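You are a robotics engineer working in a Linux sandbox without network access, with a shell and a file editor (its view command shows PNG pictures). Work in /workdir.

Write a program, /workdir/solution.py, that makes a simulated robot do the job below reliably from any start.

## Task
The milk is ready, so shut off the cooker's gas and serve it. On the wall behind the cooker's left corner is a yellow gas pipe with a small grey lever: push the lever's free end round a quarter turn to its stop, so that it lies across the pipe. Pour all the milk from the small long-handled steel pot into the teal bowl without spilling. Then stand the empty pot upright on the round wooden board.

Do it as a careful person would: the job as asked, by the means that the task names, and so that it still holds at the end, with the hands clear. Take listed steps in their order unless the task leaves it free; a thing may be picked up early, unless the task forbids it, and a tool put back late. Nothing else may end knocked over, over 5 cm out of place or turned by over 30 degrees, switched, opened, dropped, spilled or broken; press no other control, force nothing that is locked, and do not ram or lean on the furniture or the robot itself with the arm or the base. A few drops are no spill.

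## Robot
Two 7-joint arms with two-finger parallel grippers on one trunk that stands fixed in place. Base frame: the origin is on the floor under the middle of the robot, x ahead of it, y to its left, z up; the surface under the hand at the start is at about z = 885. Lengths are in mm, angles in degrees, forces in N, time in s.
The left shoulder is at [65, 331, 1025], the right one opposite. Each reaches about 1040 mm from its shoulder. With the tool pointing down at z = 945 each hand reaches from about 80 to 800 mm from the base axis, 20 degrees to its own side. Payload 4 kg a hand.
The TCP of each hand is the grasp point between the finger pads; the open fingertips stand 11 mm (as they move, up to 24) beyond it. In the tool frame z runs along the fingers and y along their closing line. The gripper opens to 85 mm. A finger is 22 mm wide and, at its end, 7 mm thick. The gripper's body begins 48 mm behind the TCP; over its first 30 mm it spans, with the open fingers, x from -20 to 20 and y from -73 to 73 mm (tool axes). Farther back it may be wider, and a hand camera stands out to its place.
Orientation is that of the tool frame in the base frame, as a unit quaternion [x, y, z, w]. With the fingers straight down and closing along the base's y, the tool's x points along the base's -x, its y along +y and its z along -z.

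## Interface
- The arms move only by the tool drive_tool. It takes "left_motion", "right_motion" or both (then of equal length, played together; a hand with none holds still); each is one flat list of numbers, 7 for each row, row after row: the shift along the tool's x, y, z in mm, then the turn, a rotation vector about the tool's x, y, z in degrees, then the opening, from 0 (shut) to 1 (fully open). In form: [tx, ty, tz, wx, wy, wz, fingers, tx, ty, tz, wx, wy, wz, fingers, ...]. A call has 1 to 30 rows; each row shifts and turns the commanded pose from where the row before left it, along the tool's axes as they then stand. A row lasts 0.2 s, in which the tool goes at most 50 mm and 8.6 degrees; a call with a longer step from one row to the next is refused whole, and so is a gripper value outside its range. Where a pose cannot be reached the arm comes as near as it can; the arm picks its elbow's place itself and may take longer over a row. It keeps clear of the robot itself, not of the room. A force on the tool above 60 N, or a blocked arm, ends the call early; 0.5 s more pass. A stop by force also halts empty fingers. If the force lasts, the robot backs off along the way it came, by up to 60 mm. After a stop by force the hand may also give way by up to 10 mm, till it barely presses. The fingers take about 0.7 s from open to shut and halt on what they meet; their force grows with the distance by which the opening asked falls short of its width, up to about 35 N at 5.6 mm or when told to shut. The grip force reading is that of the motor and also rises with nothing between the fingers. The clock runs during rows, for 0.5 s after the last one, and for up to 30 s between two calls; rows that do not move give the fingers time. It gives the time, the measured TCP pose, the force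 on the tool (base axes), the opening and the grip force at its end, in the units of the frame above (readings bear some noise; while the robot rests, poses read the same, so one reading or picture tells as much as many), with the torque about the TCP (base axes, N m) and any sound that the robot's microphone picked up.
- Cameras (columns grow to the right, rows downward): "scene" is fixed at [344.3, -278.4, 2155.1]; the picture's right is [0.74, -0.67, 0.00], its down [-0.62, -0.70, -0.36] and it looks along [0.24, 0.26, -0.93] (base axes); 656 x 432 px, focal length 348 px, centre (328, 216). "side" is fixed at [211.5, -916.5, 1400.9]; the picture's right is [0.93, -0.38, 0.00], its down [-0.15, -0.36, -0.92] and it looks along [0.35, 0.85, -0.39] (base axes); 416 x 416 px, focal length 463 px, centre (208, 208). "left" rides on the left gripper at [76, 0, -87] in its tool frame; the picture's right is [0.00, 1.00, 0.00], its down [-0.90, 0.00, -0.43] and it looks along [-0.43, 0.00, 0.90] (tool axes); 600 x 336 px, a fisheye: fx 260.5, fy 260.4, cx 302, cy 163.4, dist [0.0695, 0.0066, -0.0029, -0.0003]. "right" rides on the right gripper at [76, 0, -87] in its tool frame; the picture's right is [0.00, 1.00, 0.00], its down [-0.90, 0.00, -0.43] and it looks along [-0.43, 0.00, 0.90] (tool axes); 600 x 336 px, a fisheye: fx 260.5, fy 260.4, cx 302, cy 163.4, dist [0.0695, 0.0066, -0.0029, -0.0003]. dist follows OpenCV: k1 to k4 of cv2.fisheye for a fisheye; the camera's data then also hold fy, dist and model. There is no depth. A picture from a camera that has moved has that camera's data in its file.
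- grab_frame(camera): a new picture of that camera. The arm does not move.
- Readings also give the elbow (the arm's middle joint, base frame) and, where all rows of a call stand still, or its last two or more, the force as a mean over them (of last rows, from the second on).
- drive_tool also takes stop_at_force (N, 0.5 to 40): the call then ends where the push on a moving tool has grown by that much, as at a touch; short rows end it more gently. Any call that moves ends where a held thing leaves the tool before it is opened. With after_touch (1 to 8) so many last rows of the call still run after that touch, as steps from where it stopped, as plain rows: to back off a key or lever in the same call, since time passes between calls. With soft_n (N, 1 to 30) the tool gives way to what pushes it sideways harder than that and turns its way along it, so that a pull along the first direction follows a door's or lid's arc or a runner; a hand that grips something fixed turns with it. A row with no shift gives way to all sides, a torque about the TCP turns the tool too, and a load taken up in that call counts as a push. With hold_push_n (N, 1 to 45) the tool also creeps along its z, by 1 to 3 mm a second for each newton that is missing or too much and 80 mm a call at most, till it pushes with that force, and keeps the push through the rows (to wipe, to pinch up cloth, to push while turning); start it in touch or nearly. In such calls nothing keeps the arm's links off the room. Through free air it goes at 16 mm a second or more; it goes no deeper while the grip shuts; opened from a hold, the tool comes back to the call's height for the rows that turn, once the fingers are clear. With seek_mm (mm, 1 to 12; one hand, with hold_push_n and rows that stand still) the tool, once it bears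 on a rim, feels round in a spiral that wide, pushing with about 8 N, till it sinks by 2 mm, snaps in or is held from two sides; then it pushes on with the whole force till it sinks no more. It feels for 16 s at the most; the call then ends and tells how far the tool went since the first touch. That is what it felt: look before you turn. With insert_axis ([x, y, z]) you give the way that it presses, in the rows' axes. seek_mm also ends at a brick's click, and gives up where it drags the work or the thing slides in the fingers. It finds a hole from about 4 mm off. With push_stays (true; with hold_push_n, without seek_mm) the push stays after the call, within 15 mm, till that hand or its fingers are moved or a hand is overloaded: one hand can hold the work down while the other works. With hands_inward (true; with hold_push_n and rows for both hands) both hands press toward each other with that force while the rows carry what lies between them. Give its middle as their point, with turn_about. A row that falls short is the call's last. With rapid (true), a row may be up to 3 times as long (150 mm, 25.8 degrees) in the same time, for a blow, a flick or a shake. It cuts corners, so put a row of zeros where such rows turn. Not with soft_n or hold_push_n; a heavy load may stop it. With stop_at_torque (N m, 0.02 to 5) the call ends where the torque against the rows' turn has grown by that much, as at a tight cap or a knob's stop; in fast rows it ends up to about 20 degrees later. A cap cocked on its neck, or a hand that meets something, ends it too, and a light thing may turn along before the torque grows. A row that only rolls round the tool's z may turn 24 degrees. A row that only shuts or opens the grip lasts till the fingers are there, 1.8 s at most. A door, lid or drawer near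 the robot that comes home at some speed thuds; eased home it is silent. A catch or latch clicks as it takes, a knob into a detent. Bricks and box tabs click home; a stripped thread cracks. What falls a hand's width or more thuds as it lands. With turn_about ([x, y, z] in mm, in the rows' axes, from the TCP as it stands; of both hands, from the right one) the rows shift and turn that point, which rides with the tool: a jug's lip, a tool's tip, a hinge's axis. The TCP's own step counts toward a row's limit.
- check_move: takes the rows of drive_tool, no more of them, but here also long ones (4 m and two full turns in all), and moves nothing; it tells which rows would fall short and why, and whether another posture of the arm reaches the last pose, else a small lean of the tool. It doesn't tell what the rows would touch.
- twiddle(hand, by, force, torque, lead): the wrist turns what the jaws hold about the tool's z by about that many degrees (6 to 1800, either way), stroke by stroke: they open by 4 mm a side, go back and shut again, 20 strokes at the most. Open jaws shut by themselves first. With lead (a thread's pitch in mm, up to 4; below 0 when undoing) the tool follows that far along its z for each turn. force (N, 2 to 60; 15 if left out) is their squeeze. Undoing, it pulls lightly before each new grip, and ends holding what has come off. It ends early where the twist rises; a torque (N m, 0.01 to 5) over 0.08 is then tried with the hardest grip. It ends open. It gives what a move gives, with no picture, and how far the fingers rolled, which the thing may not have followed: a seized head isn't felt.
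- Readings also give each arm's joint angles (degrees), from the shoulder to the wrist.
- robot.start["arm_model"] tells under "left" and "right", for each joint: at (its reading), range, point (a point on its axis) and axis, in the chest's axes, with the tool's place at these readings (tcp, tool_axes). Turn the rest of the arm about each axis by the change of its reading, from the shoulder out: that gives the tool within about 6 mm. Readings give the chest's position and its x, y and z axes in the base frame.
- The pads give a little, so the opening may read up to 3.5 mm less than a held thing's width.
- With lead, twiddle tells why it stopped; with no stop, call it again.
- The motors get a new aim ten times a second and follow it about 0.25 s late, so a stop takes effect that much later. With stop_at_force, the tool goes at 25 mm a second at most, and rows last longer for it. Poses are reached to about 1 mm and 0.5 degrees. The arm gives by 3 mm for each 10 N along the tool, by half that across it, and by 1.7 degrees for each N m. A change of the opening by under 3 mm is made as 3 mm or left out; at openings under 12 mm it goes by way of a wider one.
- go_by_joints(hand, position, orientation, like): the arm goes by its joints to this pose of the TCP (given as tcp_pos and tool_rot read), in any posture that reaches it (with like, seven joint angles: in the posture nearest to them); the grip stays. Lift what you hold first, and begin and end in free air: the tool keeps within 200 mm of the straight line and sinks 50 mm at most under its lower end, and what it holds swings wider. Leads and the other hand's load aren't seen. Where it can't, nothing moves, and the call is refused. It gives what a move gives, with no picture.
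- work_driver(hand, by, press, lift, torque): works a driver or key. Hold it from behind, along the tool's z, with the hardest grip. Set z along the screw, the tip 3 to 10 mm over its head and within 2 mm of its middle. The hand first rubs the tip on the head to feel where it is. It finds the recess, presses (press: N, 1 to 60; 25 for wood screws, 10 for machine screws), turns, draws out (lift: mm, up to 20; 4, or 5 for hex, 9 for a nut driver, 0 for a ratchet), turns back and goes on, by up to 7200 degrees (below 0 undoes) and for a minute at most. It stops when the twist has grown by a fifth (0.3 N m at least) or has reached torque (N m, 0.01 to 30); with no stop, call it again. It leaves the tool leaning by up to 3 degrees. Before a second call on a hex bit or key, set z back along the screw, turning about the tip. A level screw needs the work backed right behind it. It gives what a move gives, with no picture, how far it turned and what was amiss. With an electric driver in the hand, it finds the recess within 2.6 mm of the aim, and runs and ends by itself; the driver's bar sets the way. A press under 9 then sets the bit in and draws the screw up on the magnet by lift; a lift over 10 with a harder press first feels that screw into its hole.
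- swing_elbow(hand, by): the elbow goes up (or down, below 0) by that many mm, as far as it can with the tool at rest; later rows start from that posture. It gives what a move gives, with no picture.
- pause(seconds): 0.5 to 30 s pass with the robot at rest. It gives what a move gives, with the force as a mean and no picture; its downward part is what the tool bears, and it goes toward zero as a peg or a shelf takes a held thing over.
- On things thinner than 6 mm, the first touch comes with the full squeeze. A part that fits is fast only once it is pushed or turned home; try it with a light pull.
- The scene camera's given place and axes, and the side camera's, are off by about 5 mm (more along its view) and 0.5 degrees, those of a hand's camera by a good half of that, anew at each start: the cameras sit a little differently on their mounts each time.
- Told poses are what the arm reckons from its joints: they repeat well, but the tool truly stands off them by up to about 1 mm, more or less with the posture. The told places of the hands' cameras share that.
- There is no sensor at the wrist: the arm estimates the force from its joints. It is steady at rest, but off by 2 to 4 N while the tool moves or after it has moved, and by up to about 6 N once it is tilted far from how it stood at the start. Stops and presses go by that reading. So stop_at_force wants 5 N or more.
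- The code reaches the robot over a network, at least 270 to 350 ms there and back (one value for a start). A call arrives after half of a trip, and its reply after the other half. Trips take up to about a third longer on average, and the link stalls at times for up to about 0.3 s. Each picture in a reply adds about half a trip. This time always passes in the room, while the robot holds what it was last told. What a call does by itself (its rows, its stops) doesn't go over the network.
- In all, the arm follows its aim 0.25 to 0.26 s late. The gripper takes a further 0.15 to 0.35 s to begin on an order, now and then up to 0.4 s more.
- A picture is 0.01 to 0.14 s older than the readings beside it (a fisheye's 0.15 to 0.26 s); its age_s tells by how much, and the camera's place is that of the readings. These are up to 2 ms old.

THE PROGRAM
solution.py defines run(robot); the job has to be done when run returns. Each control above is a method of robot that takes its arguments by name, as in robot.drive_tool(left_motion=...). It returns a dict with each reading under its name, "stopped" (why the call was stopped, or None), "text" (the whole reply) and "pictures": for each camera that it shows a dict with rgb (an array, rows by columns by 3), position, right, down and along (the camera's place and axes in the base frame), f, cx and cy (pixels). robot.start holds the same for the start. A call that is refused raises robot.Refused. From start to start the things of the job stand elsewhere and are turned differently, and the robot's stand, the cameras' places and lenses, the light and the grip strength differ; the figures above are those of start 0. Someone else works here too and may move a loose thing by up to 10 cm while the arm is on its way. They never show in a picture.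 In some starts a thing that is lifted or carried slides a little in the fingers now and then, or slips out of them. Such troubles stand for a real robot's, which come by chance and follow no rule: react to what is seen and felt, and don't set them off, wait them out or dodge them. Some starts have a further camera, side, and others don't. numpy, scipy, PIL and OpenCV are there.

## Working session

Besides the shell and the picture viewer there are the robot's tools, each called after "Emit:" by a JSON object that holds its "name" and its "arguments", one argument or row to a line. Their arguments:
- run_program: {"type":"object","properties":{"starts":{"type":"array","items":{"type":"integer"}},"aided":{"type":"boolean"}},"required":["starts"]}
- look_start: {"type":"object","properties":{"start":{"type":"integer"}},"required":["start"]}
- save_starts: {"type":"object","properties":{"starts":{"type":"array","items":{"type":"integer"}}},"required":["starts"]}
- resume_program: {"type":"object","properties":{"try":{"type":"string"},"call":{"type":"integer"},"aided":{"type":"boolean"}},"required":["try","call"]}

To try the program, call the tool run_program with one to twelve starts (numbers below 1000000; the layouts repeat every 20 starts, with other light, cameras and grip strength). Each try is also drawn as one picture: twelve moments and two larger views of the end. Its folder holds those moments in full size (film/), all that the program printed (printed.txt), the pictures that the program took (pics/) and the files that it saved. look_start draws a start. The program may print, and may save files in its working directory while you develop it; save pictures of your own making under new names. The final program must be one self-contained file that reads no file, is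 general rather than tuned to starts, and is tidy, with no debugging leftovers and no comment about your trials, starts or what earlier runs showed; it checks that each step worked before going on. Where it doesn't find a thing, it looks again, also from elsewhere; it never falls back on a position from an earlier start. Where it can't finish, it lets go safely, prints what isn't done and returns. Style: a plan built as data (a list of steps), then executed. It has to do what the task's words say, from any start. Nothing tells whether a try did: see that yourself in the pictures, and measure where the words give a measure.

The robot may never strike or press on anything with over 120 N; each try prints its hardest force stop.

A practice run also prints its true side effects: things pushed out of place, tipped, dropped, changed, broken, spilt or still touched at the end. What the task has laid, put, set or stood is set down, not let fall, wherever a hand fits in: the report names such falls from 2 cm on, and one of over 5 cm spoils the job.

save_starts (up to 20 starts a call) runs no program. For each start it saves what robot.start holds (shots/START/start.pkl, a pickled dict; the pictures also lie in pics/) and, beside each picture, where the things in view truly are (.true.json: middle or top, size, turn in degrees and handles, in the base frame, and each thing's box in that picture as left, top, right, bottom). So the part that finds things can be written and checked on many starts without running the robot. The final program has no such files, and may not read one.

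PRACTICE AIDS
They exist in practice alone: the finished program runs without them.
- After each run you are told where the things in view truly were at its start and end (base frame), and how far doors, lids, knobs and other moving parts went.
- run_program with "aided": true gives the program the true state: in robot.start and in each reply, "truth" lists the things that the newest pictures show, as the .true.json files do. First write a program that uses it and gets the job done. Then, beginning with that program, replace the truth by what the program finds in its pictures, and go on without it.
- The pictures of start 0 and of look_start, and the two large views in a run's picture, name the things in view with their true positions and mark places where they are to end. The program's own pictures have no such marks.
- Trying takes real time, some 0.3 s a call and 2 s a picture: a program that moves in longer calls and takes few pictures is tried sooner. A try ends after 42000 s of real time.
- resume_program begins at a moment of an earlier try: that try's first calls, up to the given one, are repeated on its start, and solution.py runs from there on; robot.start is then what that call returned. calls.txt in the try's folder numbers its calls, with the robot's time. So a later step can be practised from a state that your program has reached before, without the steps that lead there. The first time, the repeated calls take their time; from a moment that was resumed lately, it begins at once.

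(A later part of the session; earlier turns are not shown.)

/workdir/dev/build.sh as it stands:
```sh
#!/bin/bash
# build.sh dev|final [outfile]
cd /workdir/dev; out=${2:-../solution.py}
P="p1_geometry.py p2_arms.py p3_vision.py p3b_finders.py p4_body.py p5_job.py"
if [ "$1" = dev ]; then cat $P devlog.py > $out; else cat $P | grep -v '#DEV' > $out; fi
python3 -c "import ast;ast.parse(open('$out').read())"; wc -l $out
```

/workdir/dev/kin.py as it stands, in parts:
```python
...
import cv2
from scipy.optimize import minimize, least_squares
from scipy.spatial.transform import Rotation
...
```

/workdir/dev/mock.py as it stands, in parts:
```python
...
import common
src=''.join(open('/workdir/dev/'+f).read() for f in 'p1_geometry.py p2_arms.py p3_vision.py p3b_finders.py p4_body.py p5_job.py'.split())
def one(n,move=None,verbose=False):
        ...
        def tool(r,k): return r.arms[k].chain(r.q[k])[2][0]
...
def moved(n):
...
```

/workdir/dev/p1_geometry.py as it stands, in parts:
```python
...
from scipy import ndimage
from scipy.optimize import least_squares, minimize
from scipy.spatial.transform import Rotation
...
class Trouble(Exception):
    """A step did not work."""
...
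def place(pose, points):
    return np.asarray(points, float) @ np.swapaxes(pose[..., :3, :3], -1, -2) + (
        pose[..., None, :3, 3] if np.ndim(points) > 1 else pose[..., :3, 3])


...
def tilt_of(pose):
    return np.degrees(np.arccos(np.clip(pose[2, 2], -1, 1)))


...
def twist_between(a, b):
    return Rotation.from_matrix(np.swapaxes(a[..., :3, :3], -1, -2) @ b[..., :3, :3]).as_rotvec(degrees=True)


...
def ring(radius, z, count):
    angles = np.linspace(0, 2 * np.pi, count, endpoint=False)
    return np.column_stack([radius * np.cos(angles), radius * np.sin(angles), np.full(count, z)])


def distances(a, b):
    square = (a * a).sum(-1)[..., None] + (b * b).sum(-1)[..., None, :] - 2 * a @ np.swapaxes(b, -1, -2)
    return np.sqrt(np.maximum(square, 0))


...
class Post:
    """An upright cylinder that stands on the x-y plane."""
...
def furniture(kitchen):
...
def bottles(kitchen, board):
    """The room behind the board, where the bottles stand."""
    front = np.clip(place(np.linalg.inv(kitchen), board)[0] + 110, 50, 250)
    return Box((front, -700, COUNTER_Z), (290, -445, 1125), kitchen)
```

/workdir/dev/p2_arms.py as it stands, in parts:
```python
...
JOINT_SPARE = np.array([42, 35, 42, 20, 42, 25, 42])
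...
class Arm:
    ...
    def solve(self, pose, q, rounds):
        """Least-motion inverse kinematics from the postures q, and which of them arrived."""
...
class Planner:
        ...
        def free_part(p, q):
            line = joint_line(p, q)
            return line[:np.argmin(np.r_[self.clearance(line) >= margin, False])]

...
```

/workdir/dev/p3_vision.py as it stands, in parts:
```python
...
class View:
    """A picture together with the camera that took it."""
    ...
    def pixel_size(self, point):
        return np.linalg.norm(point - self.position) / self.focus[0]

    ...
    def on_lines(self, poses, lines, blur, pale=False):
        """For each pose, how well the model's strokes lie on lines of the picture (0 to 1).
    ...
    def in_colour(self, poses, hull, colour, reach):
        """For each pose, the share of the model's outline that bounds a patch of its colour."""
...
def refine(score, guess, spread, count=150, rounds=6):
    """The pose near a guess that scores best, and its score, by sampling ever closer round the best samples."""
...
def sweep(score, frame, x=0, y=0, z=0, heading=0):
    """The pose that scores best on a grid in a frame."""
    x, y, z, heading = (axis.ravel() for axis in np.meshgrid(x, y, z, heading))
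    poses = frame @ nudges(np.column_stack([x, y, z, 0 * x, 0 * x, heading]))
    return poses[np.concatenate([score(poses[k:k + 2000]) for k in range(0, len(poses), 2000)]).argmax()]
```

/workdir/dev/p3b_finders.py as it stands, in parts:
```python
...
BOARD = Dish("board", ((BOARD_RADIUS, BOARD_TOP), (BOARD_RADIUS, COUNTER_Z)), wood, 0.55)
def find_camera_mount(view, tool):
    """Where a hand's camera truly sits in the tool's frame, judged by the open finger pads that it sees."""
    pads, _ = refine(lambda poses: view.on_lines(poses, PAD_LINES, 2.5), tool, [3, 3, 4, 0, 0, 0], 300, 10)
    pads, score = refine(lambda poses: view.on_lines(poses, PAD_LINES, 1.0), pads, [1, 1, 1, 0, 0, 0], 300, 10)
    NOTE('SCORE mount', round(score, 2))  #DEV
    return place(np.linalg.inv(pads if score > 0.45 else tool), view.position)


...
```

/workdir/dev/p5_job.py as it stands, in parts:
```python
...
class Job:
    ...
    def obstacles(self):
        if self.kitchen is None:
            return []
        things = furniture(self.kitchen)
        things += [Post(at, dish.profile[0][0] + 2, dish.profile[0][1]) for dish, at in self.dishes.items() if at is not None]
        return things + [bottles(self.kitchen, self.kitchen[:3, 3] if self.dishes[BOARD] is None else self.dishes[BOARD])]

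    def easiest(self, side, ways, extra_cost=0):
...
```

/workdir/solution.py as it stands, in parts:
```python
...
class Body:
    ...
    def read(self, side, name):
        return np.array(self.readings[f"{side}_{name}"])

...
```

```bash
cd /workdir; dev/build.sh final; python3 -m pyflakes solution.py 2>&1 | head; awk 'length>125 {print FILENAME": "FNR": "length}' solution.py; python3 - <<'P'
import ast,re,collections
src=open('/workdir/solution.py').read(); t=ast.parse(src)
names=collections.Counter(re.findall(r'[A-Za-z_]\w*',src))
for n in ast.walk(t):
    if isinstance(n,(ast.FunctionDef,ast.ClassDef)) and names[n.name]<2: print('unused',n.name)
    if isinstance(n,ast.Name) and isinstance(n.ctx,ast.Store) and names[n.id]<2: print('unused var',n.id,n.lineno)
    if isinstance(n,ast.alias) and names[n.asname or n.name]<2: print('unused import',n.name)
# per function unused locals
for f in ast.walk(t):
    if isinstance(f,ast.FunctionDef):
        st={n.id for n in ast.walk(f) if isinstance(n,ast.Name) and isinstance(n.ctx,ast.Store)}|{a.arg for a in f.args.args}
        ld={n.id for n in ast.walk(f) if isinstance(n,ast.Name) and isinstance(n.ctx,ast.Load)}
        if st-ld-{'_','self'}: print(f.name,st-ld-{'_','self'})
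L=src.split('\n')
for i,l in enumerate(L):
    if l.startswith('# -----') : print(i+1,repr(L[i-2][:20]),repr(L[i-1]),l[-30:])
P
grep -n -E 'NOTE|LOG|DEV|open\(|truth' solution.py
```

```text
1153 ../solution.py
python3.13: No module named pyflakes
solution.py: 206: 130
solution.py: 297: 133
solution.py: 454: 139
solution.py: 544: 132
solution.py: 674: 129
solution.py: 794: 126
unused import least_squares
22 '' '' --------------------- geometry
110 '' '' --------- shapes of the things
156 '' '' -- arm model and path planning
357 '' '' ----------------------- seeing
465 '' '' ----------- finding the things
610 '                    ' '    return hold if fit > 0.25 else None' -------------------- the robot
718 '' '' oses for the lever and the pot
776 '' '' ---------------------- the job
1113 '' '' --------------------- the plan
```

```bash
cd /workdir; awk 'length>120 {print FNR": "length": "$0}' solution.py
```

```text
195: 125:             moved[:, :3, :3] = moved[:, :3, :3] @ (np.eye(3) + np.sin(angle) * cross + (1 - np.cos(angle)) * (cross @ cross))
206: 130:             step = (jacobian @ np.linalg.solve(jacobian.transpose(0, 2, 1) @ jacobian + 100 * np.eye(6), miss[..., None]))[..., 0]
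238: 125:         gap[:, hand:] = np.minimum(gap[:, hand:], (distances(centres[:, hand:], centres[:, :upper]) - radii[:upper]).min(-1))
260: 122:         cost = (np.maximum(comfort - tightest, 0) ** 2).sum(1) / 10 + (np.maximum(JOINT_SPARE - spare, 0) ** 2).sum(1) / 3
297: 133:             part = free_part(branch[-1], branch[-1] + (goal - branch[-1]) * min(1, reach / (np.abs(goal - branch[-1]).max() + 1e-9)))
329: 121:         inner = minimize(cost, even[1:-1].ravel(), jac=True, method="L-BFGS-B", bounds=bounds, options={"maxiter": 80}).x
402: 125:         return np.nan_to_num((found[..., 0] * (x * x - y * y) + found[..., 1] * 2 * x * y) / (x * x + y * y + 1e-9)).mean(-1)
415: 124:     return cv2.remap(image, np.clip(pixels, -9, 9999).astype(np.float32), None, cv2.INTER_LINEAR, borderValue=(np.nan,) * 4)
454: 139:         fresh = amounts[:8].mean(0) + random.normal(size=(count, len(amounts))) @ (amounts - amounts.mean(0)) * (1.5 / len(amounts)) ** 0.5
542: 121:     """The floor point under the bowl or board, or None. Where little of it shows, that has to fit the expected place."""
544: 132:     near = sweep(lambda poses: hand.in_colour(poses, hull[::3], dish.colour, 6) + scene.in_colour(poses, hull[::3], dish.colour, 3),
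570: 122:         return np.mean([view.on_lines(poses, lines[::every], max(1.3, tolerance / view.pixel_size(rim[:3, 3])), pale=True)
619: 123:         self.mounts = {side: find_camera_mount(View(robot.start["pictures"][side]), self.tool(side)) for side in self.arms}
674: 129:         rows = [[*place(np.linalg.inv(a), b[:3, 3]), *twist_between(a, b), self.opening[side]] for a, b in zip(poses, poses[1:])]
794: 126:         things += [Post(at, dish.profile[0][0] + 2, dish.profile[0][1]) for dish, at in self.dishes.items() if at is not None]
795: 122:         return things + [bottles(self.kitchen, self.kitchen[:3, 3] if self.dishes[BOARD] is None else self.dishes[BOARD])]
1067: 125:             raise Trouble(f"the pot stands {off:.0f} mm off the board's middle and leans by {tilt_of(self.pot):.0f} degrees")
```

```bash
cd /workdir/dev; mkdir -p old5 && cp p*.py old5/; python3 - <<'P'
def rep(f,*pairs):
    s=open(f).read()
    for a,b in pairs:
        assert s.count(a)==1,(f,a,s.count(a))
        s=s.replace(a,b)
    open(f,'w').write(s)
rep('p1_geometry.py',("from scipy.optimize import least_squares, minimize","from scipy.optimize import minimize"))
rep('p2_arms.py',
("            moved[:, :3, :3] = moved[:, :3, :3] @ (np.eye(3) + np.sin(angle) * cross + (1 - np.cos(angle)) * (cross @ cross))\n",
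 "            spin = np.eye(3) + np.sin(angle) * cross + (1 - np.cos(angle)) * (cross @ cross)\n            moved[:, :3, :3] = moved[:, :3, :3] @ spin\n"),
("            step = (jacobian @ np.linalg.solve(jacobian.transpose(0, 2, 1) @ jacobian + 100 * np.eye(6), miss[..., None]))[..., 0]\n",
 "            damped = jacobian.transpose(0, 2, 1) @ jacobian + 100 * np.eye(6)\n            step = (jacobian @ np.linalg.solve(damped, miss[..., None]))[..., 0]\n"),
("        gap[:, hand:] = np.minimum(gap[:, hand:], (distances(centres[:, hand:], centres[:, :upper]) - radii[:upper]).min(-1))\n",
 "        to_upper_arm = distances(centres[:, hand:], centres[:, :upper]) - radii[:upper]\n        gap[:, hand:] = np.minimum(gap[:, hand:], to_upper_arm.min(-1))\n"),
("        cost = (np.maximum(comfort - tightest, 0) ** 2).sum(1) / 10 + (np.maximum(JOINT_SPARE - spare, 0) ** 2).sum(1) / 3\n",
 "        cost = (np.maximum(comfort - tightest, 0) ** 2).sum(1) / 10\n        cost += (np.maximum(JOINT_SPARE - spare, 0) ** 2).sum(1) / 3\n"),
("            part = free_part(branch[-1], branch[-1] + (goal - branch[-1]) * min(1, reach / (np.abs(goal - branch[-1]).max() + 1e-9)))\n",
 "            onward = goal - branch[-1]\n            part = free_part(branch[-1], branch[-1] + onward * min(1, reach / (np.abs(onward).max() + 1e-9)))\n"),
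("""        inner = minimize(cost, even[1:-1].ravel(), jac=True, method="L-BFGS-B", bounds=bounds, options={"maxiter": 80}).x
        return np.vstack([path[0], inner.reshape(-1, 7), path[-1]])
""","""        best = minimize(cost, even[1:-1].ravel(), jac=True, method="L-BFGS-B", bounds=bounds, options={"maxiter": 80})
        return np.vstack([path[0], best.x.reshape(-1, 7), path[-1]])
"""))
rep('p3_vision.py',
("        return np.nan_to_num((found[..., 0] * (x * x - y * y) + found[..., 1] * 2 * x * y) / (x * x + y * y + 1e-9)).mean(-1)\n",
 "        agreement = (found[..., 0] * (x * x - y * y) + found[..., 1] * 2 * x * y) / (x * x + y * y + 1e-9)\n        return np.nan_to_num(agreement).mean(-1)\n"),
("    return cv2.remap(image, np.clip(pixels, -9, 9999).astype(np.float32), None, cv2.INTER_LINEAR, borderValue=(np.nan,) * 4)\n",
 "    pixels = np.clip(pixels, -9, 9999).astype(np.float32)\n    return cv2.remap(image, pixels, None, cv2.INTER_LINEAR, borderValue=(np.nan,) * 4)\n"),
("        fresh = amounts[:8].mean(0) + random.normal(size=(count, len(amounts))) @ (amounts - amounts.mean(0)) * (1.5 / len(amounts)) ** 0.5\n",
 "        scatter = random.normal(size=(count, len(amounts))) @ (amounts - amounts.mean(0))\n        fresh = amounts[:8].mean(0) + scatter * (1.5 / len(amounts)) ** 0.5\n"))
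rep('p3b_finders.py',
('''    """The floor point under the bowl or board, or None. Where little of it shows, that has to fit the expected place."""
    hull = np.vstack([ring(radius, z, 72) for radius, z in dish.profile])
    near = sweep(lambda poses: hand.in_colour(poses, hull[::3], dish.colour, 6) + scene.in_colour(poses, hull[::3], dish.colour, 3),
                 kitchen, x=np.arange(-290, 250, 8), y=np.arange(-900, -250, 8))

    def closer(view, guess):
        return refine(lambda poses: view.in_colour(poses, hull, dish.colour, 2.5), guess, [4, 4, 0, 0, 0, 0], 100, 5)

''','''    """The floor point under the bowl or board, or None. Where little shows, that has to fit the expected place."""
    hull = np.vstack([ring(radius, z, 72) for radius, z in dish.profile])

    def roughly(poses):
        return hand.in_colour(poses, hull[::3], dish.colour, 6) + scene.in_colour(poses, hull[::3], dish.colour, 3)

    def closer(view, guess):
        return refine(lambda poses: view.in_colour(poses, hull, dish.colour, 2.5), guess, [4, 4, 0, 0, 0, 0], 100, 5)

    near = sweep(roughly, kitchen, x=np.arange(-290, 250, 8), y=np.arange(-900, -250, 8))
'''),
("""        return np.mean([view.on_lines(poses, lines[::every], max(1.3, tolerance / view.pixel_size(rim[:3, 3])), pale=True)
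                        for view in views], 0)
""","""        blurs = [max(1.3, tolerance / view.pixel_size(rim[:3, 3])) for view in views]
        return np.mean([view.on_lines(poses, lines[::every], blur, pale=True) for view, blur in zip(views, blurs)], 0)
"""),
("    return hold if fit > 0.25 else None\n","    return hold if fit > 0.25 else None\n\n\n"))
rep('p4_body.py',
("""        self.mounts = {side: find_camera_mount(View(robot.start["pictures"][side]), self.tool(side)) for side in self.arms}
""","""        self.mounts = {side: find_camera_mount(View(robot.start["pictures"][side]), self.tool(side))
                       for side in self.arms}
"""),
("""        rows = [[*place(np.linalg.inv(a), b[:3, 3]), *twist_between(a, b), self.opening[side]] for a, b in zip(poses, poses[1:])]
""","""        rows = [[*place(np.linalg.inv(a), b[:3, 3]), *twist_between(a, b), self.opening[side]]
                for a, b in zip(poses, poses[1:])]
"""))
rep('p5_job.py',
("""        things = furniture(self.kitchen)
        things += [Post(at, dish.profile[0][0] + 2, dish.profile[0][1]) for dish, at in self.dishes.items() if at is not None]
        return things + [bottles(self.kitchen, self.kitchen[:3, 3] if self.dishes[BOARD] is None else self.dishes[BOARD])]
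""","""        dishes = [Post(at, dish.profile[0][0] + 2, dish.profile[0][1])
                  for dish, at in self.dishes.items() if at is not None]
        board = self.kitchen[:3, 3] if self.dishes[BOARD] is None else self.dishes[BOARD]
        return furniture(self.kitchen) + dishes + [bottles(self.kitchen, board)]
"""),
("""            raise Trouble(f"the pot stands {off:.0f} mm off the board's middle and leans by {tilt_of(self.pot):.0f} degrees")
""","""            raise Trouble(f"the pot is {off:.0f} mm off the board's middle, leaning by {tilt_of(self.pot):.0f} degrees")
"""))
P
./build.sh final; awk 'length>120 {print FNR": "length": "$0}' ../solution.py; python3 mock.py '[0,9,16,17]'; sed -n 605,622p ../solution.py; cat scores.sh holds.sh v_film.py v_end.py
```

```text
1168 ../solution.py
0 14s legs 22 clear L27 R40 grasp -65 55.0 1668.0  [1390.0, 1247.0] 
9 15s legs 15 clear L27 R39 grasp 65 40.0 1540.0 [ [1237.0, 1600.0] 
17 13s legs 13 clear L27 R57 grasp 65 55.0 1971.0 [ [1686.0, 1373.0] 
16 20s legs 25 clear L20 R67 grasp -65 55.0 1492.0  [1206.0, 1256.0] 


def find_hold(view, tool, last):
    """How the pot lies in the fingers now, as the tool's pose in the pot's frame, or None.

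    Its wall stays between the pads, so from the last hold it can only sink, run along its rim and turn."""
    def score(holds, blur):
        change = apart(holds, last) + np.linalg.norm(twist_between(last, holds) * [1, 0.3, 1], axis=-1)
        return view.on_lines(tool @ np.linalg.inv(holds), POT_LINES, blur) - 0.0015 * change

    runs = np.array([shift(z=sunk) @ turn(Z, along) for sunk in range(-12, 25, 3) for along in range(-12, 13, 3)])
    holds = (runs[:, None] @ last @ [turn(Y, turned) for turned in range(-24, 25, 3)]).reshape(-1, 4, 4)
    hold, fit = max((refine(lambda holds: score(holds, 2), guess, [1.5, 1.5, 1.5, 2, 2, 2], 150, 7)
                     for guess in [last, *holds[np.argsort(-score(holds, 4))[:3]]]), key=lambda option: option[1])
    return hold if fit > 0.25 else None


# ---------------------------------------------------------------- the robot
#!/bin/bash
cd /workdir/runs; for k in mount kitchen lever valve bowl board hold; do echo -n "$k: "; for a in "$@"; do grep -h "SCORE $k" $a*/log.txt; done | awk '{printf "%.2f\n",$3}' | sort -n | head -8 | tr '\n' ' '; echo; done; for a in "$@"; do grep -h "SCORE milk" $a*/log.txt; done | awk '{printf "%.2f/%.2f ",$3,$4}'; echo
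#!/bin/bash
for r in /workdir/runs/$1_start*; do echo -n "${r##*start}: "; grep -E "^held|left the tool|^TROUBLE|^pot " $r/log.txt | grep -v "^  " | sed -E 's/held .*slid \[ *([^ ]+) +([^ ]+) +([^ ]+) *\] sunk (\S+).*/\2,s\4/; s/^pot( close)? \[[^]]*\] \S+ (\S+) tilt (\S+).*/P\2/; s/\.0 *$//' | tr '\n' ' ' ; echo -n " w"; grep -oE " w[0-9]\.[0-9]" $r/log.txt | uniq | tr -d 'w\n' | sed 's/ 0\.[0-9]//g' | cut -c1-60; echo; done | grep .
import sys,glob,cv2,numpy as np
tiles=[]
for d in sorted(sum((glob.glob(f'/workdir/runs/{a}*') for a in sys.argv[1:]),[])):
    best=None
    for fn in sorted(glob.glob(d+'/film/*'))[-2:]:
        b=cv2.imread(fn); f=b.astype(int); t=((np.minimum(f[...,0],f[...,1])-f[...,2])/(f.sum(-1)+30)>0.13)&(f[...,1]>f[...,0]-8)
        t[:150]=0; n,lab,st,c=cv2.connectedComponentsWithStats(cv2.morphologyEx(t.astype(np.uint8),cv2.MORPH_CLOSE,np.ones((9,9))))
        if n>1:
            k=1+np.argmax(st[1:,4]); area=t[lab==k].sum()
            if best is None or area>best[0]*0.8: best=(area,b,st[k,:2]+st[k,2:4]//2)
    if best is None: print('no bowl',d); continue
    _,b,(x,y)=best
    im=cv2.resize(cv2.copyMakeBorder(b,80,80,80,80,0)[y+25:y+135,x+25:x+135],(275,275),interpolation=cv2.INTER_CUBIC)
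    cv2.putText(im,d.split('/')[-1],(5,18),0,0.6,(0,0,255),2); tiles.append(im)
w=min(4,len(tiles)); tiles+=[tiles[0]*0]*(-len(tiles)%w)
cv2.imwrite('/workdir/out/o.png',np.vstack([np.hstack(tiles[i:i+w]) for i in range(0,len(tiles),w)]))
import sys,glob,json,cv2,numpy as np
tiles=[]
for d in sorted(sum((glob.glob(f'/workdir/runs/{a}*') for a in sys.argv[1:]),[])):
    r=sorted(glob.glob(d+'/pics/*_right.png'))[-1]; s=sorted(glob.glob(d+'/pics/*_scene.png'))[-1]
    a=cv2.imread(r)[20:320,100:500]; b=cv2.imread(s)
    f=b.astype(int); t=((np.minimum(f[...,0],f[...,1])-f[...,2])/(f.sum(-1)+30)>0.1).astype(np.uint8)
    n,lab,st,c=cv2.connectedComponentsWithStats(cv2.morphologyEx(t,cv2.MORPH_CLOSE,np.ones((5,5))))
    k=1+np.argmax(st[1:,4]*(np.abs(c[1:]-[328,216]).max(1)<200)); x,y=c[k].astype(int)
    b=cv2.resize(cv2.copyMakeBorder(b,80,80,80,80,0)[y+20:y+120,x+40:x+140],(300,300),interpolation=cv2.INTER_CUBIC)
    im=np.hstack([a,b]); cv2.putText(im,d.split('/')[-1],(5,18),0,0.6,(0,0,255),2); tiles.append(im)
if len(tiles)%2: tiles.append(tiles[0]*0)
cv2.imwrite('/workdir/out/end.png',np.vstack([np.hstack(tiles[i:i+2]) for i in range(0,len(tiles),2)]))
```

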